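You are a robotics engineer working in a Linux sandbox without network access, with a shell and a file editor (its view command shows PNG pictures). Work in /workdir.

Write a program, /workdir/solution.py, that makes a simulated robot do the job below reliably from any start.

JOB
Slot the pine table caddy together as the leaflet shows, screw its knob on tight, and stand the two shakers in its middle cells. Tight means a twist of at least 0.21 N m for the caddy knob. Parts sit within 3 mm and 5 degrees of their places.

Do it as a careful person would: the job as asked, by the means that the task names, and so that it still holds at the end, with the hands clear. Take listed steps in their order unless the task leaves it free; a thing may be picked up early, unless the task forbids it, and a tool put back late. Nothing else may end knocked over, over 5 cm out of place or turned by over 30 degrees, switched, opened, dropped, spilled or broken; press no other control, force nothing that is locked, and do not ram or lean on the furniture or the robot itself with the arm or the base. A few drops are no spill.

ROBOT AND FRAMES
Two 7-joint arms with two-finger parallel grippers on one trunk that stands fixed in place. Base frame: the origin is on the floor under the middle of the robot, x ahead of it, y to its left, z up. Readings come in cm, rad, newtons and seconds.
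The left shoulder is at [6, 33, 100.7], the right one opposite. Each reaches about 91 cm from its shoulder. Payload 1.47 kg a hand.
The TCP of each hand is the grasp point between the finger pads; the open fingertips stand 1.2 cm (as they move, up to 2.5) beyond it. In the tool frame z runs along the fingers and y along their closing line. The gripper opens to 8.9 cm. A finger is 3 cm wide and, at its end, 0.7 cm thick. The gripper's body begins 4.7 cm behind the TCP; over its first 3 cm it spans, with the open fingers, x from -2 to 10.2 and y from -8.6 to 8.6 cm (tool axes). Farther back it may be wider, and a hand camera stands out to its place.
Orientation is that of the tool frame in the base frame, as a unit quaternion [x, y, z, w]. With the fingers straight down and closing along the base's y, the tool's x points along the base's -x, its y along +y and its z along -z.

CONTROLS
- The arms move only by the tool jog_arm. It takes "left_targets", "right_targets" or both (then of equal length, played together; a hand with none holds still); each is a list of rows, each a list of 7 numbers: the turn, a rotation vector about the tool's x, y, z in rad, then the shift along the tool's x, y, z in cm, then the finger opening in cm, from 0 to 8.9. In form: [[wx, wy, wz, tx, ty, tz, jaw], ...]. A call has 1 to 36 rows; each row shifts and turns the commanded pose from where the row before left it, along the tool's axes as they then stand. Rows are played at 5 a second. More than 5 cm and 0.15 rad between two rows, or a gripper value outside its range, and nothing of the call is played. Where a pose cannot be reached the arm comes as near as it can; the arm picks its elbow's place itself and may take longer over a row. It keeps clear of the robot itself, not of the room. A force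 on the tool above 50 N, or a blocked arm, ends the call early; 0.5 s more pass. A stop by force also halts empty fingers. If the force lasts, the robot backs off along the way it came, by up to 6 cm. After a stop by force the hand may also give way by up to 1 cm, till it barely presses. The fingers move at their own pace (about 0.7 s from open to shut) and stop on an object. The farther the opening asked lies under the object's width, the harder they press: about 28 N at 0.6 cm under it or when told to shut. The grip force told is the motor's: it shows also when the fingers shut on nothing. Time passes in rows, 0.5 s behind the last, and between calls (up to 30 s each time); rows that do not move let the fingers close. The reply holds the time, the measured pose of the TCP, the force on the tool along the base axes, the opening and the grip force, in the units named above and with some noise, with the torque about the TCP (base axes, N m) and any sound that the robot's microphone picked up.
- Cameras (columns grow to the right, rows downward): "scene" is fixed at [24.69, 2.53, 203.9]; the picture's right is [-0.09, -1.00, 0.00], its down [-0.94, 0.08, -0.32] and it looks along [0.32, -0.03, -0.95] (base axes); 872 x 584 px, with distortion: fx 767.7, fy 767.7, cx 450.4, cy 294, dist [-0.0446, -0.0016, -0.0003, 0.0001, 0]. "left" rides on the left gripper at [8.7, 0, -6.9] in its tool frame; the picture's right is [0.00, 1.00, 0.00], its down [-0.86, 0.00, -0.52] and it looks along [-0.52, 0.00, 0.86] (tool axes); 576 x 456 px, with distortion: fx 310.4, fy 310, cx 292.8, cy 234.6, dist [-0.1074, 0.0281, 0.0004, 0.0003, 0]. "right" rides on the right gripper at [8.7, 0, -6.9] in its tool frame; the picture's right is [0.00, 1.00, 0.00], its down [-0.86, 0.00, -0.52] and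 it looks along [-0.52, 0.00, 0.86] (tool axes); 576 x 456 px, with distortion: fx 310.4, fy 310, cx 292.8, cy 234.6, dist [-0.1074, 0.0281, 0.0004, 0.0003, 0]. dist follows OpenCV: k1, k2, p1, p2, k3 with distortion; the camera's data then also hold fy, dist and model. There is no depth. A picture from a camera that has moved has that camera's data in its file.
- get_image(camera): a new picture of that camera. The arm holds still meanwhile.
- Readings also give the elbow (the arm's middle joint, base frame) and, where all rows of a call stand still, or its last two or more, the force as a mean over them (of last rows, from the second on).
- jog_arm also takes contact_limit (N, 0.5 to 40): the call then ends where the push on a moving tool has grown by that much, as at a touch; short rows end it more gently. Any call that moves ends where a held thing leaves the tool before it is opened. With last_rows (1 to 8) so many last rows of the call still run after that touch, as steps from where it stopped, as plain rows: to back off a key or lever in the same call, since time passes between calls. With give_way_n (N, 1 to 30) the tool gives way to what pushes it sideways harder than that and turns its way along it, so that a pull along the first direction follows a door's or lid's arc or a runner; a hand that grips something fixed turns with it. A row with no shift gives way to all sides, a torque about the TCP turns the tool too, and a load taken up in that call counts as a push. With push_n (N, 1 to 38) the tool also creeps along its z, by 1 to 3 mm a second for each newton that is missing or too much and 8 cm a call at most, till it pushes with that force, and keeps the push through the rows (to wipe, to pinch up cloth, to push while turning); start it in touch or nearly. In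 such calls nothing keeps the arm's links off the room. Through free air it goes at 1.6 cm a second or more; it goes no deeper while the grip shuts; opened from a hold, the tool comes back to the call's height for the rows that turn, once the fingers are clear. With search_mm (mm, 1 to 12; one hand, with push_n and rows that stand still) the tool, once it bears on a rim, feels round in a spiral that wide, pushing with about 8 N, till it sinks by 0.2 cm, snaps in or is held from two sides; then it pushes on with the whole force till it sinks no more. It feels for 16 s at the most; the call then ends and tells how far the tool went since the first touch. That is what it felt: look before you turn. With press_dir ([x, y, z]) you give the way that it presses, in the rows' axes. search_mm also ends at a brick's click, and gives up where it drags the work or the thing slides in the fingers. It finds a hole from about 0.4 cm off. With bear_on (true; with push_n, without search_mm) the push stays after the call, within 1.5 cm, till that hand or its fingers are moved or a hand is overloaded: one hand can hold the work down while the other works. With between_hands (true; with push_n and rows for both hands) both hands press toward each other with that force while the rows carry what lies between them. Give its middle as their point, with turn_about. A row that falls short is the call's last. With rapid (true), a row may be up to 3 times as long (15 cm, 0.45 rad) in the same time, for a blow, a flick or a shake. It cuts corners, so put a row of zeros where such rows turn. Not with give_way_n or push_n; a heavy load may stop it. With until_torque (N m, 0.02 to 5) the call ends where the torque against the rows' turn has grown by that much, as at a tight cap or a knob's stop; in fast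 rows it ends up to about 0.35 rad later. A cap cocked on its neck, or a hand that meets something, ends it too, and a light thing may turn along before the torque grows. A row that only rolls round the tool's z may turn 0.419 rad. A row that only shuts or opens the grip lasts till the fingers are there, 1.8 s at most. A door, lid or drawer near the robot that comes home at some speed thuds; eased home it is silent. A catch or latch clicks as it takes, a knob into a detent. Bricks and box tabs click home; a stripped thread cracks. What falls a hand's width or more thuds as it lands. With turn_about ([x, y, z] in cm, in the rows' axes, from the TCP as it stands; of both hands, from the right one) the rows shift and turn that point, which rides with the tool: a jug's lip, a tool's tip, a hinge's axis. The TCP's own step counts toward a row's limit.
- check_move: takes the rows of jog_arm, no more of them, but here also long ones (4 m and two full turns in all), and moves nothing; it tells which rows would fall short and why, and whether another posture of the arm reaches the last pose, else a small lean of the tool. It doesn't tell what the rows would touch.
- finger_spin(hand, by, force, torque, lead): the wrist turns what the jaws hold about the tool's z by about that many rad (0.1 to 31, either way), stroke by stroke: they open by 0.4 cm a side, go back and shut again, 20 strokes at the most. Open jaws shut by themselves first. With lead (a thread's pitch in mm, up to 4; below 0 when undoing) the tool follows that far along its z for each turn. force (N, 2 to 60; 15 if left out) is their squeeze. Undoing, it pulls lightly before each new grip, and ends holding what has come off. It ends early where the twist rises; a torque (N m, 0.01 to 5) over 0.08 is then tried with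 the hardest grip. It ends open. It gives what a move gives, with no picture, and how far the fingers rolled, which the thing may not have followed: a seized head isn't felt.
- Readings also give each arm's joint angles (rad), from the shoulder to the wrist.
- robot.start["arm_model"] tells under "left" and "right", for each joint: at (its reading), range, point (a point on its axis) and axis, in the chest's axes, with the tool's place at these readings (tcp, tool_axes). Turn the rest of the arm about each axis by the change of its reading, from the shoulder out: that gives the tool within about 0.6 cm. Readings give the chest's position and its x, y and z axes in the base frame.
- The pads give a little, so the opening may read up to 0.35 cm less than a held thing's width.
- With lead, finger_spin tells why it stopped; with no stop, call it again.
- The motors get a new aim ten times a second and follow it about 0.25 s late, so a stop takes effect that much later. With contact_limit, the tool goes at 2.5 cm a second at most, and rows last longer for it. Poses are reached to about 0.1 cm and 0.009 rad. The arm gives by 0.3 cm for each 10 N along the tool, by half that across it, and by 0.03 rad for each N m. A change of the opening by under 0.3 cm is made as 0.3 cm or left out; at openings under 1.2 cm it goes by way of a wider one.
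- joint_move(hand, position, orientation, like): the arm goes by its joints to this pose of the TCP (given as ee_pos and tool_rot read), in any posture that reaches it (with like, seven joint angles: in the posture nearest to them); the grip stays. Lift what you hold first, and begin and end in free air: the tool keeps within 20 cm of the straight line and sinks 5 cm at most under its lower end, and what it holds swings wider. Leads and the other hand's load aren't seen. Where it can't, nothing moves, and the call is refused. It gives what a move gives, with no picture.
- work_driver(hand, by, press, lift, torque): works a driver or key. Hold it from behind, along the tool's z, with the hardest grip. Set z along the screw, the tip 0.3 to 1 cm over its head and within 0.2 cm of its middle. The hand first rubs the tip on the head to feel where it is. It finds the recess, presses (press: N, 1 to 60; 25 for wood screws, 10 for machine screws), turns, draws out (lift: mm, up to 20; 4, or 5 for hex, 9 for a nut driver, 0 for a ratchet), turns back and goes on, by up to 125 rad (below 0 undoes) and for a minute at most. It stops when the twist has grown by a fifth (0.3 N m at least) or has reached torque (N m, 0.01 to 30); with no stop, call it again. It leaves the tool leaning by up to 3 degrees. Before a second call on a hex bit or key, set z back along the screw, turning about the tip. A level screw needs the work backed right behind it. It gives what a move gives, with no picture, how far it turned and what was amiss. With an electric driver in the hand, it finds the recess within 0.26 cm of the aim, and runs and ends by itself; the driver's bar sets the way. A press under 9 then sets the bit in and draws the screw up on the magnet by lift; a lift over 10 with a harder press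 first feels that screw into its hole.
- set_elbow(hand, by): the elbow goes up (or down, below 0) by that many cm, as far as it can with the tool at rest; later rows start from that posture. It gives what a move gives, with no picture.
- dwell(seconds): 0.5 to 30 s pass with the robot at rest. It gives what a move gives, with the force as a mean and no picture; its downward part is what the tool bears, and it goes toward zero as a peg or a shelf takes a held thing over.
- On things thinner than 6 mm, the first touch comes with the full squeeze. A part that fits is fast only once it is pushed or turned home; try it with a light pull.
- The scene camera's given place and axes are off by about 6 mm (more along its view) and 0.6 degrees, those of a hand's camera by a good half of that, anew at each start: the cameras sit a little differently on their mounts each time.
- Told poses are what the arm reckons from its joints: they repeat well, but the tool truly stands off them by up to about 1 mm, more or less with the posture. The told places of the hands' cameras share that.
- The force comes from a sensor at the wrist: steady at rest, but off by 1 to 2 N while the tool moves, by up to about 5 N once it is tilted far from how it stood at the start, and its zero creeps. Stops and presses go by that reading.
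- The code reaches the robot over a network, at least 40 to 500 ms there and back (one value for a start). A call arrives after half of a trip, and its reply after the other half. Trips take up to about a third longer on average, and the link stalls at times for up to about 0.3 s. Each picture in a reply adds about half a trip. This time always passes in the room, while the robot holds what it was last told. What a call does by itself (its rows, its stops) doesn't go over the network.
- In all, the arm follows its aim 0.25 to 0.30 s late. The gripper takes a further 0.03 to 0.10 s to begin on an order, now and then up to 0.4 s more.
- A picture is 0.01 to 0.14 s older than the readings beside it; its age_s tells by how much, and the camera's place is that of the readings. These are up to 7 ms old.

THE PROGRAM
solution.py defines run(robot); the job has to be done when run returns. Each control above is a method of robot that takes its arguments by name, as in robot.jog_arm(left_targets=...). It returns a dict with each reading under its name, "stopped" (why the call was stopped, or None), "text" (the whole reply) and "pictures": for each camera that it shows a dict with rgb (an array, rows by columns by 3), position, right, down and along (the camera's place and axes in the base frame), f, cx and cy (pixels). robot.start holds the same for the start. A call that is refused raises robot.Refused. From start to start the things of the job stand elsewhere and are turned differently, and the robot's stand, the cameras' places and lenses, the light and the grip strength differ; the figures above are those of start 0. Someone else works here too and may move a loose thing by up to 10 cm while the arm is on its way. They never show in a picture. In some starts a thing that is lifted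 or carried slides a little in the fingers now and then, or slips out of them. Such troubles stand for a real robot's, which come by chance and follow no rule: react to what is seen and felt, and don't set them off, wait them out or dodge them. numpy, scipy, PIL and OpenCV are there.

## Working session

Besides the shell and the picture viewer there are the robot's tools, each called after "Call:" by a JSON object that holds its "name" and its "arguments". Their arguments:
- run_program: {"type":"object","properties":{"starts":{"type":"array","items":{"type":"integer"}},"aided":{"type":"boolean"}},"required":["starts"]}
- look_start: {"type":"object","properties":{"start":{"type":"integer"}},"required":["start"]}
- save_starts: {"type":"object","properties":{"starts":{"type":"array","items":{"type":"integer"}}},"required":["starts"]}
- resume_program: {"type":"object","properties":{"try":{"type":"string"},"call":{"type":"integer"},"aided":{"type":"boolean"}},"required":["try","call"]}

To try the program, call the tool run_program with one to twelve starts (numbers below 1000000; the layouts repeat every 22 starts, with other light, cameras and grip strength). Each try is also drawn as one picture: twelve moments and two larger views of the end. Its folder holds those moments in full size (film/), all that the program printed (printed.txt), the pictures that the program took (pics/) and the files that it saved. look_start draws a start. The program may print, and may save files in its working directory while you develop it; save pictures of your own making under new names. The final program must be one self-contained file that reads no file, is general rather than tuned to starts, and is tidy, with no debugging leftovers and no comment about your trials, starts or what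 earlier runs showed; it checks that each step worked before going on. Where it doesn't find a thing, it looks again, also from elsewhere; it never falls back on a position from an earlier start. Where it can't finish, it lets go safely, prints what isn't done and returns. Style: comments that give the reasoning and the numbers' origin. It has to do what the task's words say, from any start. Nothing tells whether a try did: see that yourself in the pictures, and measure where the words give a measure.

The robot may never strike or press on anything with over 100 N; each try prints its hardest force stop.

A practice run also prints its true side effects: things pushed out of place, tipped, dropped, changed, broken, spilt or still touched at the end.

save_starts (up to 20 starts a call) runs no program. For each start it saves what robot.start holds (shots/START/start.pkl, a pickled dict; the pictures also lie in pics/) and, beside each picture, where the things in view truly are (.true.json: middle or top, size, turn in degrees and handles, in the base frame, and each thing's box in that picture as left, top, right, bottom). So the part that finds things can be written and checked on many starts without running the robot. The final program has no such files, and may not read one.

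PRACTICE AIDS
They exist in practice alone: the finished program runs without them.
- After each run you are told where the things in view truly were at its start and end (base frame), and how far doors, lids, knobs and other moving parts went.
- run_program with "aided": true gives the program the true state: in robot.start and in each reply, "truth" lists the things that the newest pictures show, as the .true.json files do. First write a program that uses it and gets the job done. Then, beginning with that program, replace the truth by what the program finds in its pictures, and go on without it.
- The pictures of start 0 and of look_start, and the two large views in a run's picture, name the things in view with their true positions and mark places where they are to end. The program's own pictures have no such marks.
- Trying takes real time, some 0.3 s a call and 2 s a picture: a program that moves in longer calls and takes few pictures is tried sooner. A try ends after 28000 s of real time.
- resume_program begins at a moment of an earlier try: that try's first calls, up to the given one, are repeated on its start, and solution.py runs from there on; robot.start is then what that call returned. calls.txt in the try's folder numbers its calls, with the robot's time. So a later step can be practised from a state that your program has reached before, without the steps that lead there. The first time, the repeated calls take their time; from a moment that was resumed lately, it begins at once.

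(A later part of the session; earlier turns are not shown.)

```bash
cd /workdir; cat src/70_handling.py
```

```text
# ---------------------------------------------------------------- taking and placing

SLIDE = vec(0.4, 0.03, 0.4, 0.5 * DEG, 5 * DEG, 0.5 * DEG)  # of a thing between the pads
ROLL = vec(0, 0, 0, 2 * DEG, 0, 2 * DEG)                    # a round thing may also roll there
OTHER_ARM = vec(0.25, 0.25, 0.25, 0.004, 0.004, 0.004)      # how far the two arms disagree

# A way to hold a thing: tool pose, the point between the pads, its width there, the opening.
Grip = collections.namedtuple("Grip", "pose point width opening cost")
# A pose for a thing, with the height over it from which it has to go straight down.
Goal = collections.namedtuple("Goal", "pose entry cost")


def upright_grips(body):
    """From above: a shaker by its cap, the knob by its bulb, the floor by its post."""
    # The pads reach 2.4 cm beyond the TCP. Only the tips take a cap, so that the palm stays
    # above the knob when the shaker stands in its cell.
    tcp, height, width, tilts = {
        "knob": (6.1, 5.8, 3.1, (0, 10, 20, 30)),
        "caddy floor": (7.4, 6.5, 0.6, (10, 20, 30, 40)),
    }.get(body.name, (SHAKER_HEIGHT + 0.3, 8.5, 3.5, (0, 8, 16, 24, 32)))
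    point = body.world().out(EZ * height)
    for yaw, tilt, room in itertools.product(range(0, 360, 15), tilts, (2.4, 1.2)):
        R = tool_axes(yaw * DEG, tilt * DEG)
        yield Grip(Frame(point - (tcp - height) * R[:, 2], R), point, width, width + room, 0.6 / room)


def lying_grips(body):
    """Across a lying knob or shaker, near its top; the tips reach just past its axis."""
    height, width = (5.8, 3.1) if body.shapes is KNOB else (6.0, 3.8)
    pose = body.world()
    point, toward = pose.out(EZ * height), heading(pose.R[:, 2])
    for side, (skew, bank), tilt, back, shift, room in itertools.product(
            (0, 180), ((0, 0), (-12, 0), (12, 0), (0, -14), (0, 14)), (-30, -20, -10, 0, 15, 30),
            (1.3, 1.8), (0, -0.7, 0.7), (2.2, 1.2)):
        # Banking lifts one finger over the cutting board's rim.
        R = rot(pose.R[:, 2] * bank * DEG) @ tool_axes(toward + (side + skew) * DEG, tilt * DEG)
        cost = 0.6 / room + 0.06 * abs(skew + bank) + 0.7 * abs(shift) + 1.5 * (back - 1.3)
        yield Grip(Frame(point - R @ vec(shift, 0, back), R), point, width, width + room, cost)


def board_grips(body):
    """By the faces, over the middle of the upper edge, with the camera looking along it."""
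    pose, (_, half, height) = body.world(), body.high
    for side, tilt, x in itertools.product((0, 180), (10, 20, 30, 40), (0, -1, -2.5)):
        along = pose.R @ spin(side * DEG)
        tool = Frame(pose.t + along @ vec(x, 0, height - 0.6), along @ tool_axes(0, tilt * DEG))
        yield Grip(tool, tool.out(1.2 * EZ), 2 * half, 2 * half + 2.4, 0.01 * abs(tilt - 25) - 0.2 * x)


def grips(body):
    if is_turned(body):
        return upright_grips(body) if stands(body) else lying_grips(body)
    return upright_grips(body) if body.shapes is FLOOR else board_grips(body)


def over_top(pose, body):
    """The tool's pose raised till the fingertips can pass over the body."""
    tips = (pose.carry(hand_balls(1.0)) @ vec(0, 0, 1, -1)).min()
    return pose.moved(EZ * (body.top() + SAFE + 0.4 - tips))


def turns(pose, count):
    """The pose turned about the vertical through its origin, in equal steps."""
    return [Frame(pose.t, spin(2 * np.pi * k / count) @ pose.R, pose.parent) for k in range(count)]


class Handling(Crew):

    def crowding(self, arm, pose, gaps, ignore):
        """How tight it is round a hand that comes down to this pose; infinite if too tight."""
        balls = [arm.balls(pose.moved(EZ * rise), gap) for rise in (0, 2, 4) for gap in gaps]
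        room = self.scene.clearance(np.vstack(balls), ignore)
        return np.inf if room < 0.08 else 0.5 / (min(room, 2) + 0.2)

    def best_goal(self, arm, body, in_hand, width, goals, limit=np.inf):
        """The goal that suits an arm holding the body in this way, as (cost, goal)."""
        back, best = in_hand.inverse(), (limit, None)
        poses = [goal.pose.world() @ back for goal in goals]
        costs = arm.strain(poses, [goal.entry + 1 for goal in goals]) + [goal.cost for goal in goals]
        for i in np.argsort(costs)[:30]:
            if costs[i] + 0.2 >= best[0]:
                break
            cost = costs[i] + self.crowding(arm, poses[i], (width, width + 1.2), [body])
            if cost < best[0]:
                best = cost, goals[i]
        return best

    def plan(self, body, goals, shun=()):
        """The arm and grip that suit both the thing's place and one of the goals, or None.
        Grips near the tool poses in `shun` have failed and are taken only for want of others."""
        choices, options = list(grips(body)), []
        failed = [sum(np.all(np.less(g.pose.apart(p), (2, 8 * DEG))) for p in shun) for g in choices]
        for arm in self.arms:
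            strains = arm.strain([grip.pose for grip in choices], 3)
            options += [(g.cost + 2 * f + s, arm, g) for g, f, s in zip(choices, failed, strains)]
        limit, best = 30.0, None
        for cost, arm, grip in sorted(options, key=lambda option: option[0]):
            if cost + 0.4 >= limit:
                break
            cost += self.crowding(arm, grip.pose, (grip.width, grip.opening), [body])
            if cost + 0.2 < limit:
                in_hand = grip.pose.inverse() @ body.world()
                rest, goal = self.best_goal(arm, body, in_hand, grip.width, goals, limit - cost - 0.1)
                if goal:
                    # If the arm can't follow the way there, it has to swing the load high up.
                    way = arm.path(grip.pose, goal.pose.world().moved(EZ * goal.entry) @ in_hand.inverse())
                    cost += rest + 3 * (arm.follow(arm.posture(grip.pose), way) is None)
                    if cost < limit:
                        limit, best = cost, (arm, grip)
        return best

    def take(self, body, goals):
        """Pick a thing up in a way that suits the goals. Returns the arm, or None if none does."""
        shun = []
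        for _ in range(7):
            for arm in self.arms:
                if arm.held is body:
                    return arm
            if self.doubtful:
                self.take_stock()
            choice = self.plan(body, goals(), shun)
            if not choice:
                return None
            arm, grip = choice
            if arm is not self.worker:
                self.withdraw(arm.other)
                self.worker = arm
            # Look once more with the fingers just above it: someone may have moved it meanwhile.
            before = body.world()
            self.travel(arm, arm.leaned(over_top(grip.pose, body)), OPEN)
            if not self.sees(body, [self.look(arm)]):
                self.take_stock(body if body.parent is None else None)
                continue
            self.doubtful.discard(body)
            moved = body.world() @ before.inverse()
            grip = grip._replace(pose=moved @ grip.pose, point=moved.out(grip.point))
            if np.all(np.less(body.world().apart(before), (0.8, 8 * DEG))) and not self.close_on(arm, body, grip):
                shun.append(grip.pose)
        raise Trouble(f"the {body.name} couldn't be taken")

    def close_on(self, arm, body, grip):
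        """Come down round a thing, shut the fingers and lift it; says whether that worked."""
        hover = grip.pose.moved(EZ * (arm.tool.t[2] - grip.pose.t[2]))
        arm.jaw = grip.opening
        arm.go(arm.path(arm.tool.world(), arm.leaned(hover)))
        arm.move(arm.path(hover, grip.pose), pace=0.5, contact_limit=6)
        if arm.at(grip.pose, 0.3, 2 * DEG):
            arm.set_jaw(0)
            if -0.4 < arm.gap - grip.width < 0.3 and arm.gap > 0.3:
                arm.hold(body, grip.point)
                arm.go(arm.tool.moved(2.5 * EZ), pace=1.5)
                return True
            arm.jaw = grip.opening
        arm.move(arm.path(arm.tool.world(), hover))
        return False

    def choose(self, arm, goals):
        """The best of the goals for the thing as it now sits in the fingers."""
        _, goal = self.best_goal(arm, arm.held, arm.in_hand(), arm.gap, goals)
        if not goal:
            raise Trouble(f"the {arm.held.name} can't be brought to its place as it is held")
        return goal

    def sight_held(self, arm, views):
        """Find how the held thing sits in the fingers: it can slide and swing between the pads."""
        scene, body, pinch = self.scene, arm.held, arm.pinch
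        others, results = scene.besides([body]), []
        if body is scene.floor:     # it hangs level, but turns about its round post
            for _ in range(2):
                sweep(views, [body], others, body, {2: (0.6, 0.15), 5: (8 * DEG, 0.5 * DEG)}, 30)
            scene.adjust(views, [body], {body: vec(0.15, 0.15, 0.3, DEG, DEG, 5 * DEG)})
            return scene.scores[body][0]
        before = Frame(pinch.t, pinch.R)
        for slant in (0, -12, 12, -24, 24):
            pinch.t, pinch.R = before.t.copy(), before.R @ rot(EY * slant * DEG)
            sweep(views, [body], others, pinch, {0: (1, 0.125), 2: (1, 0.125), 4: (6 * DEG, DEG)}, 24)
            scene.adjust(views, [body], {pinch: SLIDE + ROLL * is_turned(body)})
            results.append((scene.scores[body][0], pinch.t, pinch.R))
            if results[-1][0] > 0.55:
                break
        score, pinch.t, pinch.R = max(results, key=lambda result: result[0])
        if score < 0.8 * SHOWN:
            pinch.t, pinch.R = before.t, before.R
        return score

    def release(self, arm):
        """Open the fingers as far as there is room, and rise clear of the thing."""
        body = arm.let_go()
        for room in (2.4, 1.8, 1.2):
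            arm.jaw = round(arm.gap + room, 1)
            if self.scene.clearance(arm.balls(gap=arm.jaw), [body]) > 0.4:
                break
        start = arm.tool.world()
        arm.move(arm.path(start, over_top(start, body)), pace=1.5)
        arm.set_jaw(OPEN)

    def set_down(self, body, goals):
        """Carry a thing to one of some places on the table; says whether any could be reached."""
        arm = self.take(body, goals)
        if not arm:
            return False
        goal = self.choose(arm, goals())

        def over(rise):
            return goal.pose.moved(EZ * rise) @ arm.in_hand().inverse()

        self.travel(arm, arm.leaned(over(2)))
        self.sight_held(arm, [self.look(arm)])
        arm.go(arm.leaned(over(1.7)))
        # The table is felt for, as the thing may have slid in the fingers unseen.
        if arm.feel(over(-1), 4, 0.4, 1.3) > 1.8:
            raise Trouble(f"the {body.name} met something above the table")
        self.release(arm)
        if stands(body):
            body.put(Frame(np.r_[body.t[:2], goal.pose.t[2]], swing(body.R[:, 2], EZ) @ body.R))
        if not self.sees(body, [self.look(arm)]):
            self.take_stock(body)
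        self.doubtful.discard(body)
        return True

    # -- fitting parts into the caddy

    def post_watcher(self, arm, goal):
        """Have the free hand watch from the side, where the working hand's camera is blind."""
        watcher, body, seat = arm.other, arm.held, goal.pose.world()
        target = seat.t + EZ * (goal.entry + 1)
        lowest = seat @ arm.in_hand().inverse()
        avoid = arm.swept([arm.tool, lowest, lowest.moved(EZ * (goal.entry + 5))], OPEN)
        hand = Body("hand", hand_shapes(round(arm.gap, 1)), lowest.t + EZ * (goal.entry + 0.5), lowest.R)
        foot = seat.out(body.balls[np.argsort(body.balls[:, 2])[:len(body.balls) // 3], :3] * [1, 1, 0.5])
        # The own camera looks along a board; for a round thing, toward the hand's far side.
        blind = unit((target - hand.out(CAMERA)) * [1, 1, 0]) if is_turned(body) else seat.R[:, 0]

        def merit(eye):
            end_on = abs(unit((target - eye) * [1, 1, 0]) @ blind)
            return 1 - 0.5 * hand.hides(eye, foot + EZ * (goal.entry + 0.5)).mean() - max(end_on - 0.7, 0)

        cost, pose = self.vantage(watcher, target, (45, 35, 55, 27), 25, avoid, merit)
        # A hand that already has a good view stays where it is.
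        camera = watcher.tool @ Frame(CAMERA, rot(-EY * CAMERA_TILT))
        up, aside, ahead = camera.into(target)
        if (ahead < 35 and abs(aside) < 0.4 * ahead and -0.2 < up / ahead < 0.45 and watcher.jaw == OPEN
                and merit(camera.t) > 0.8 and self.is_free(watcher, watcher.tool, avoid)):
            return
        if pose is None:
            raise Trouble(f"there is no place to watch the {body.name} from")
        self.travel(watcher, pose, OPEN)

    def sight_caddy(self, arm):
        """Locate the caddy with both cameras, in this arm's reckoning; returns the views."""
        scene = self.scene
        views = own, side = self.look(arm), self.look(arm.other)
        caddy = scene.family(scene.floor)
        if not self.sees(scene.floor, [own], 0.7) and not self.sees(scene.floor, views):
            raise Trouble("the caddy isn't where it was")
        sweep([side], caddy, scene.known, side.slack, {0: (0.8, 0.1), 1: (0.8, 0.1), 2: (0.4, 0.4)}, 20)
        scene.adjust(views, caddy, {scene.floor: UPRIGHT, side.slack: OTHER_ARM})
        return views

    def line_up(self, arm, pose):
        """Look and correct till the held thing hangs at a pose given in the floor's axes."""
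        scene, body = self.scene, arm.held

        def miss():
            ends = np.array([body.low, body.high]) * [1, 0, 1]
            return np.abs((body.world().out(ends) - pose.world().out(ends)) * [1, 1, 0.3]).max()

        for _ in range(4):
            views = self.sight_caddy(arm)
            if self.sight_held(arm, views) < 0.8 * SHOWN:
                raise Trouble(f"the {body.name} doesn't show in the fingers")
            scene.adjust(views, [*scene.family(scene.floor), body], {
                scene.floor: UPRIGHT, views[1].slack: OTHER_ARM, arm.pinch: SLIDE + ROLL * is_turned(body)})
            near = miss() < 0.2 and arm.at(pose.world() @ arm.in_hand().inverse(), 0.5)
            for _ in range(2 if near else 1):
                if miss() > 0.05:       # the joints have 0.75 mm of play each way
                    arm.go(arm.leaned(pose.world() @ arm.in_hand().inverse()), pace=1.5)
            if near:
                return

    def fit_in(self, body, goals, aside=0.0):
        """Lower a part into its place in the caddy; says whether any place could be reached.

        aside: how far outward it keeps till the last centimetre.
        """
        arm = self.take(body, lambda: goals)
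        if not arm:
            return False
        goal = self.choose(arm, goals)
        seat = goal.pose
        out = unit(seat.t * [1, 1, 0]) * aside

        def over(rise, outward=1.0):
            return Frame(seat.t + EZ * rise + out * outward, seat.R, seat.parent)

        def tool(pose):
            return pose.world() @ arm.in_hand().inverse()

        self.travel(arm, arm.leaned(tool(over(goal.entry + 2.2, 4))))
        self.post_watcher(arm, goal)
        for _ in range(3):
            self.line_up(arm, over(goal.entry + 0.5))
            if not aside or arm.feel(tool(over(0.8)), 5, 0.5, 0.2) < 0.2:
                if aside:
                    arm.go(tool(over(0.7, 0)))
                arm.feel(tool(over(-0.3, 0)), 5, 0.4 if goal.entry > 2 else 0.2, 0.5)
            high = body.world().t[2] - seat.world().t[2]
            if 0.2 < high < goal.entry - 0.3 and not aside:     # it has gone in, but rubs
                arm.feel(tool(over(-0.3, 0)), 12, 0.2, 0.5)
                high = body.world().t[2] - seat.world().t[2]
            if high < 0.35:
                self.release(arm)
                body.put(seat.world(), seat.parent)
                self.verify(arm, body, seat)
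                return True
            start = arm.tool.world()
            arm.go(arm.path(start, start.moved(EZ * (goal.entry + 1 - high))), pace=1.5)
        raise Trouble(f"the {body.name} stops {high:.1f} cm above its place")

    def offset(self, body, seat, views):
        """Measure how far a part is off its seat: (sideways, in height, slant), or None."""
        scene, turned = self.scene, is_turned(body)
        body.home = None
        others = scene.besides([body])
        sweep(views, [body], others, body, {0: (0.5, 0.1), 1: (0.5, 0.1), 2: (1.2, 0.1)}, 24)
        free = vec(0.2, 0.2, 0.4, 3 * DEG, 3 * DEG, 0 if turned else DEG)
        scene.adjust(views, [body], {body: free})
        if scene.judge([body], views) < 0.8 * SHOWN:
            return None
        ends = [body.pivot + s * EX * body.high * (not turned) for s in (-1, 1)]
        shift = body.out(ends) - seat.out(ends)
        return norm(shift[:, :2], axis=1).max(), shift[:, 2].max(), angle_between(body.R[:, 2], seat.R[:, 2])

    def verify(self, arm, body, seat):
        """Check in pictures that a part sits in its place, pressing it home if it stands proud."""
        for _ in range(3):
            offset = self.offset(body, seat, self.sight_caddy(arm))
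            if offset is None:
                body.put(body.world())
                self.take_stock(body)
                raise Trouble(f"the {body.name} isn't in its place")
            # 3 mm and 5 degrees are allowed. A board that is down is held nearer than that by
            # its joints, so for boards the height decides.
            if np.all(np.less(offset, (0.27, 0.27, 4.5 * DEG) if is_turned(body) else (0.45, 0.2, 7 * DEG))):
                body.home, body.play = Frame(seat.t, seat.R), JOINT_PLAY * (3 if is_turned(body) else 1)
                return
            if is_turned(body) or not self.press(arm, body):
                break
        raise Trouble(f"the {body.name} sits {max(offset[:2]):.1f} cm off its place")

    def press(self, arm, board):
        """Press on a board's higher end with the shut fingers; says whether that could be done."""
        pose, (length, _, height) = board.world(), board.high
        end = np.sign(pose.R[2, 0]) * (5 if abs(pose.R[2, 0]) > 0.5 * DEG else 1.8)
        point, options = pose.out((end, 0, height)), []
        for side, tilt in itertools.product((90, 270), (0, 10, 20)):    # the tips lie across it
            R = tool_axes(heading(pose.R[:, 0]) + side * DEG, tilt * DEG)
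            tool = Frame(point - fingertip(0) * R[:, 2], R)
            options.append((arm.strain([tool], 3)[0] + 0.03 * tilt + self.crowding(arm, tool, [0], [board]), tool))
        cost, tool = min(options, key=lambda option: option[0])
        if cost == np.inf:
            return False
        self.travel(arm, tool.moved(2.5 * EZ), 0)
        arm.feel(tool.moved(-2 * EZ), 12, 0.3, 2)
        arm.move(tool.moved(4 * EZ))
        arm.set_jaw(OPEN)
        return True
```

```bash
cd /workdir; cat src/80_job.py; cat dev/wrap.py dev/build.sh dev/batch.sh
```

```text
# ---------------------------------------------------------------- the job

ON_POST = 0.9       # how far the knob slides onto the post before the thread begins
PITCH = 0.1         # of that thread
TIGHT = 0.3         # N m: well over the 0.21 asked for, and under the 0.44 at which the pads slip
CELL_AT = 3.55      # a middle cell's centre, half way between middle rail and side rail
CADDY = [block(-12, 12, -8.5, 8.5, 0, 8.6)]


class Job(Handling):

    def __init__(self, robot):
        super().__init__(robot)
        self.site = None        # the room that the caddy will take up

    # -- making room

    def choose_site(self):
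        """Where on the cutting board the caddy is built: across the robot, between the racks,
        and near enough for the far rail, the last cross board and the far cell."""
        scene, (left, right) = self.scene, self.arms
        loose = [scene.mat, scene.floor, scene.knob, *scene.shakers]
        options = []
        for x, y in itertools.product(np.arange(-7.4, 4), np.arange(-12, 12.1, 0.5)):
            site = Body("site", CADDY, scene.mat.out((x, y, 0)), scene.mat.R @ spin(np.pi / 2))
            if scene.clearance(site.carry(site.balls), loose) < 1.5:
                continue
            rail = Frame(site.out((0, -RAIL_AT, 8)), site.R @ tool_axes(np.pi, 30 * DEG))
            cross = Frame(site.out((10.2, 0, 13)), site.R @ tool_axes(-np.pi / 2, 35 * DEG))
            cell = Frame(site.out((0, -CELL_AT, 19.5)), tool_axes(0))
            spare = min(left.spare(rail), right.spare(cross), max(a.spare(cell) for a in self.arms))
            crowd = sum(self.in_the_way(b, site) for b in loose[2:])
            options.append((min(spare, 1.5) + 0.1 * spare - 0.5 * crowd, site))
        if not options:
            raise Trouble("there is no room to build the caddy")
        self.site = max(options, key=lambda option: option[0])[1]

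    @staticmethod
    def in_the_way(body, site):
        """Whether a loose thing is too near the caddy for the hands to work on either."""
        balls = body.world().carry(body.balls)
        return (site.distance(balls[:, :3]) - balls[:, 3]).min() < 2.8

    def spots(self, body, arms):
        """Free places on the cutting board or beside it, from where one of the arms can go on."""
        scene, options = self.scene, []
        ignore = [scene.mat, body]
        for x, y in itertools.product(np.arange(-13.5, 12, 1.5), np.arange(-49.5, 50, 1.5)):
            if 33.5 < abs(y) < 40:      # not on the cutting board's rim
                continue
            point = scene.mat.out((x, y, 0))
            point[2] = scene.support(point)
            # The knob is laid pointing away, so it can't roll toward the table's edge.
            pose = lying(body, 0).moved(point) if body is scene.knob else Frame(point)
            if body is scene.knob and x < -11.5:
                continue
            body_balls = pose.carry(body.balls)
            room = min(scene.clearance(body_balls, ignore),
                       (self.site.distance(body_balls[:, :3]) - body_balls[:, 3]).min() - 2)
            spare = max(arm.spare(Frame(point + 13 * EZ, tool_axes(0))) for arm in arms)
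            if room > 1.2:
                cost = 0.6 * (4 - min(room, 4)) + 0.8 * (1.5 - min(spare, 1.5))
                options.append((cost + 0.01 * norm(point - self.site.t), pose))
        goals = []
        for cost, pose in sorted(options, key=lambda option: option[0]):
            if all(norm(pose.t - goal.pose.t) > 2.9 for goal in goals) and len(goals) < 120:
                goals += [Goal(p, 1, cost) for p in ([pose] if body is scene.knob else turns(pose, 18))]
        return goals

    def put_aside(self, body, arms=None):
        if not self.set_down(body, lambda: self.spots(body, arms or self.arms)):
            raise Trouble(f"there is no way to put the {body.name} aside")

    def cell_arms(self):
        """The arm that reaches straight down into the far cell best, as a list."""
        cell = Frame(self.site.out((0, -CELL_AT, 19.5)), tool_axes(0))
        return [max(self.arms, key=lambda arm: arm.spare(cell))]

    def place_floor(self):
        scene = self.scene
        self.choose_site()
        for _ in range(6):
            crowd = [b for b in (*scene.shakers, scene.knob) if self.in_the_way(b, self.site)]
            shift, _ = scene.floor.apart(self.site)
            askew = abs(wrap(heading(scene.floor.R[:, 0]) - heading(self.site.R[:, 0]), np.pi))
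            if crowd:
                self.put_aside(crowd[0], None if crowd[0] is scene.knob else self.cell_arms())
            elif shift < 0.8 and askew < 4 * DEG:
                # The floor is the same turned by half; its axes are taken as those of the site.
                if scene.floor.R[:, 0] @ self.site.R[:, 0] < 0:
                    scene.floor.put(scene.floor @ Frame(R=spin(np.pi)))
                self.site.put(scene.floor.world(), scene.floor)
                return
            elif not self.set_down(scene.floor, lambda: [Goal(p, 1, 0) for p in turns(self.site, 2)]):
                raise Trouble("the caddy floor is out of reach")
        raise Trouble("the caddy floor doesn't stay in its place")

    # -- the leaflet's steps; seats are in the floor's axes (x to the left, y toward the robot)

    def place_board(self, board, place, yaw, entry):
        seat = Frame(place, spin(yaw), self.scene.floor)
        if not self.fit_in(board, [Goal(p, entry, 0) for p in turns(seat, 2)]):
            raise Trouble(f"the {board.name} is out of reach")

    def place_side_rail(self, k):
        """The far one first; its tabs go 1 cm into the floor."""
        place = (0, (-RAIL_AT, RAIL_AT)[k], FLOOR_THICK - TAB)
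        self.place_board(self.scene.side_rails[1 - k], place, 0, TAB)

    def place_cross_board(self, k):
        """It meets the side rails 4.6 cm above the floor."""
        place = (-CROSS_AT[k], 0, FLOOR_THICK)
        self.place_board(self.scene.cross_boards[k], place, np.pi / 2, 4.6)

    def place_middle_rail(self):
        self.place_board(self.scene.middle_rail, (0, 0, FLOOR_THICK), 0, POST_TOP - FLOOR_THICK)

    def bring(self, body, goals, arms, **options):
        """Fit a loose thing in; if no arm can do that in one go, by way of a place between."""
        for _ in range(3):
            if self.fit_in(body, goals, **options):
                return
            self.put_aside(body, arms)
        raise Trouble(f"the {body.name} is out of reach")

    def place_knob(self):
        seat = Frame(EZ * (POST_TOP - ON_POST), parent=self.scene.floor)
        self.bring(self.scene.knob, [Goal(p, ON_POST, 0) for p in turns(seat, 24)], self.arms)

    def place_shaker(self, k):
        """The far cell first, for the shaker that is nearer to the arm that can reach it."""
        scene, arms = self.scene, self.cell_arms() if k == 0 else self.arms
        free = [b for b in scene.shakers if not b.home]
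        body = min(free, key=lambda b: (b.parent is None, not stands(b), norm(b.middle() - arms[0].shoulder)))
        seat = Frame((0, (-CELL_AT, CELL_AT)[k], FLOOR_THICK), parent=scene.floor)
        if not stands(body) and body.parent is None:
            self.put_aside(body, arms)
        # In the cell's middle the glass would graze the knob's bulb on its way down.
        self.bring(body, [Goal(p, 7.2, 0) for p in turns(seat, 36)], arms, aside=0.45)

    # -- screwing the knob on

    def holds(self, arm):
        """Grips on an arm's own side that keep the caddy from turning: the end of the outer cross
        board that sticks out toward the robot, or the end of the middle rail."""
        floor, s = self.scene.floor.world(), arm.sign
        for tilt in (45, 55, 70):
            for place, yaw, width, cost in (((10.2 * s, 10.0, 6.8), -90, 0.8, 0),
                                            ((9.6 * s, 0, 9.3), 90 + 90 * s, 1.4, 0.5)):
                pose = floor @ Frame(place, tool_axes(yaw * DEG, tilt * DEG))
                yield Grip(pose, pose.t, width, width + 2.0, cost)

    def plan_screwing(self):
        """The turning arm, the other arm's grip, and the first and last yaw of a stroke."""
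        scene, options = self.scene, []
        top = scene.knob.world().out(6.1 * EZ)
        arm = max(self.arms, key=lambda a: a.spare(Frame(top, tool_axes(0))))
        yaws = arm.azimuth(top) + np.arange(130, -131, -13) * DEG
        hands = [arm.balls(Frame(top, tool_axes(yaw)), 4.5) for yaw in yaws]
        for grip in self.holds(arm.other):
            cost = (grip.cost + arm.other.strain([grip.pose], 4)[0] + self.crowding(
                arm.other, grip.pose, (grip.width, grip.opening), scene.family(scene.floor)))
            holder = arm.other.balls(grip.pose, grip.width)
            free = [between(hand, holder) > APART for hand in hands]
            runs = [list(run) for ok, run in itertools.groupby(range(len(yaws)), free.__getitem__) if ok]
            run = max(runs, key=len, default=[])
            if len(run) > 8:
                options.append((cost - 0.1 * len(run), grip, yaws[run[0]], yaws[run[-1]]))
        cost, *choice = min(options, key=lambda option: option[0], default=[np.inf])
        if cost == np.inf:
            raise Trouble("there is no way to hold the caddy while its knob is turned")
        return arm, *choice

    def hold_caddy(self, arm, grip):
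        floor = self.scene.floor
        own = floor.world().inverse() @ grip.pose
        self.travel(arm, grip.pose.moved(6 * EZ), OPEN)
        if not self.sees(floor, [arm.look()]):
            raise Trouble("the caddy isn't where it was")
        pose = floor.world() @ own
        arm.jaw = grip.opening
        arm.go(pose.moved(5 * EZ))
        if arm.feel(pose, 6, 0.5, 0.2) > 0.3:
            raise Trouble("the holding hand met the caddy too soon")
        arm.set_jaw(0)
        if abs(arm.gap - grip.width) > 0.3:
            raise Trouble("the holding hand didn't get hold of the caddy")

    def stroke(self, arm, start, angle, step, **options):
        """Grip the knob, turn it by an angle, let go and turn back; returns (turned, stopped)."""
        arm.set_jaw(0)
        if not 2.6 < arm.gap < 3.4:
            raise Trouble("the knob isn't between the fingers")
        count, before = int(np.ceil(abs(angle) / step)), arm.twist(arm.tool)
        row = vec(0, 0, 1, 0, 0, PITCH / (2 * np.pi)) * angle / count
        stopped = arm.play([row] * count, **options)
        turned = before - arm.twist(arm.tool)
        arm.set_jaw(4.5)
        back = arm.twist(arm.tool) - arm.twist(start)
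        count = int(np.ceil(abs(back) / 0.38)) or 1
        arm.play([vec(0, 0, back / count, 0, 0, 0)] * count + [np.zeros(6)])
        # The hand may have given way; put it over the post again, at the height it has come to.
        start = Frame(np.r_[start.t[:2], arm.tool.t[2]], start.R)
        if not arm.at(start, 0.08, DEG):
            arm.go(start)
        return turned, "torque" in stopped

    def tighten_knob(self):
        scene, knob = self.scene, self.scene.knob
        arm, grip, first, last = self.plan_screwing()
        self.withdraw(arm)
        self.hold_caddy(arm.other, grip)
        height = 6.1 + knob.t[2]
        self.travel(arm, arm.leaned(Frame(scene.floor.out(EZ * (height + 5)), tool_axes(first))), OPEN)
        if not self.sees(knob, [arm.look()]):
            raise Trouble("the knob isn't on its post")
        start = Frame(scene.floor.out(EZ * height), tool_axes(first))
        arm.jaw = 5.0
        arm.go(arm.path(arm.tool.world(), start.moved(3 * EZ)))
        if arm.feel(start, 6, 0.5, 0.2) > 0.3:
            raise Trouble("the turning hand met the knob too soon")
        # The thread is six turns long. A push sets it in; quick strokes end as the twist rises.
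        total, stopped = self.stroke(arm, start, first - last, 0.3, push_n=5)
        while not stopped and total < 10 * 2 * np.pi:
            turned, stopped = self.stroke(arm, start, first - last, 0.36, until_torque=0.2)
            total += max(turned, 0.5)
        # The reading at rest relaxes, so tight means: a fresh grip meets that twist again at once.
        tight = False
        for _ in range(6 if stopped else 0):
            turned, stopped = self.stroke(arm, start, 1.5, 0.1, until_torque=TIGHT)
            tight = stopped and turned < 0.4
            if tight:
                break
        self.let_go_of_all()
        seat = Frame(EZ * (FLOOR_THICK + scene.middle_rail.high[2]))
        knob.t = seat.t.copy()
        self.verify(arm, knob, seat)
        if not tight:
            raise Trouble("the knob doesn't get tight")

    # -- the whole

    def let_go_of_all(self):
        """Open the hands that carry nothing, and lift them clear."""
        for arm in sorted(self.arms, key=lambda a: -a.tool.t[2]):
            if not arm.held and arm.jaw != OPEN:
                arm.jaw = max(arm.jaw, round(min(arm.gap + 1.5, OPEN), 1))
                arm.move(arm.path(arm.tool.world(), arm.tool.moved(5.5 * EZ)), pace=2)
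                arm.set_jaw(OPEN)

    def steps(self):
        partial = functools.partial
        return [("find the parts", self.survey),
                ("lay the caddy floor ready", self.place_floor),
                *[(f"slot in side rail {k + 1}", partial(self.place_side_rail, k)) for k in range(2)],
                *[(f"slot in cross board {k + 1}", partial(self.place_cross_board, k)) for k in range(4)],
                ("slot in the middle rail", self.place_middle_rail),
                ("put the knob on the post", self.place_knob),
                ("screw the knob tight", self.tighten_knob),
                *[(f"stand shaker {k + 1} in its cell", partial(self.place_shaker, k)) for k in range(2)]]

    def attempt(self, name, step):
        """Do a step; after trouble, get clear, take stock and try again."""
        trouble = None
        for _ in range(5):
            try:
                if trouble and step != self.survey:
                    self.let_go_of_all()
                    self.take_stock(trouble.body if isinstance(trouble, Dropped) else None)
                step()
                return True
            except Trouble as new:
                trouble = new
                print(f"{name}: {trouble}")
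        return False

    def finish(self):
        """Put back what is still held, and take the hands away."""
        for arm in self.arms:
            with contextlib.suppress(Trouble):
                if arm.held:
                    pose = arm.taken_at
                    self.travel(arm, arm.leaned(pose.moved(3.5 * EZ)))
                    arm.feel(pose.moved(-0.5 * EZ), 5, enough=0.8)
                    self.release(arm)
        with contextlib.suppress(Trouble):
            self.let_go_of_all()
            for arm in self.arms:
                self.withdraw(arm)


def run(robot):
    job = Job(robot)
    steps = job.steps()
    while steps and job.attempt(*steps[0]):
        steps.pop(0)
    job.finish()
    print("Not done: " + "; ".join(name for name, _ in steps) if steps else "The caddy is done.")


# ---- DEV LOGGING
import pickle as _pk, traceback as _tb, time as _time, builtins as _bi
class _Log:
    def __init__(s, robot):
        s.r=robot; s.start=robot.start; s.Refused=robot.Refused; s.L=[('start',{},s.pack(robot.start))]; s.f=open('trace.txt','w'); s.t=0
    def pack(s,d):
        d=dict(d); d['pictures']={k:dict(p,rgb=cv2.imencode('.png',np.asarray(p['rgb']))[1]) for k,p in (d.get('pictures') or {}).items()}; return d
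    def note(s,*a): _bi.print(len(s.L)-1,'t%.0f'%s.t,*a,file=s.f,flush=True)
    def __getattr__(s,name):
        def call(**k):
            who='>'.join(f.name for f in _tb.extract_stack()[:-1] if f.name not in ('run','_run','attempt','call','play','<module>','<listcomp>') and 'solution' in f.filename)
            try: r=getattr(s.r,name)(**k)
            except s.Refused as e:
                s.L.append((name,k,str(e))); s.note(name,'REFUSED',e); raise
            s.L.append((name,k,s.pack(r if name=='get_image' else dict(r,pictures=None)))); s.t=r.get('time',s.t)
            h=k.get('hand') or k.get('camera') or ('left' if 'left_targets' in k else 'right')
            if name=='get_image': s.note('pic',h[0],who); return r
            f=lambda v:' '.join('%.2f'%x for x in v)
            s.note(name[:3],h[0],who,{a:b for a,b in k.items() if a in('contact_limit','until_torque','push_n')} or '','p',f(r[h+'_ee_pos']),'g',r[h+'_finger_gap'],'F',f(r[h+'_wrist_force']),'Tz',r[h+'_torque'][2],'q',f(r[h+'_joint angles']),'STOP '+r['stopped'][:50] if r['stopped'] else '',*[l for l in r['text'].split('\n') if 'sound' in l.lower() or 'heard' in l.lower()])
            return r
        return call
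_run=run
def run(robot):
    global print
    R=_Log(robot)
    def print(*a): _bi.print(len(R.L)-1,*a); R.note('PRINT',*a)
    att=Job.attempt
    def attempt(self,name,step):
        ok=att(self,name,step); R.note('==',name,ok); return ok
    Job.attempt=attempt
    try: _run(R)
    except Exception: _bi.print(_tb.format_exc()[-1500:])
    finally:
        _pk.dump(R.L,open('log.pkl','wb')); _bi.print('time',R.t,'calls',len(R.L))
#!/bin/bash
cd /workdir; cat src/*.py > solution.py; [ "$1" = final ] || cat dev/wrap.py >> solution.py; python -m py_compile solution.py && wc -l solution.py
#!/bin/bash
# dev/batch.sh TAG "starts" opts...   -> /tmp/mock/TAG_N.txt
t=$1; s=$2; shift 2; mkdir -p /tmp/mock; cd /workdir
echo $s | tr ' ' '\n' | xargs -P 2 -I{} sh -c "timeout 900 python dev/mock.py {} $* > /tmp/mock/${t}_{}.txt 2>&1"
for n in $s; do grep -v -E ' OK t|^   (seated|set down|travel|touch|joint_move)' /tmp/mock/${t}_$n.txt | cut -c1-200 | head -14; done
```

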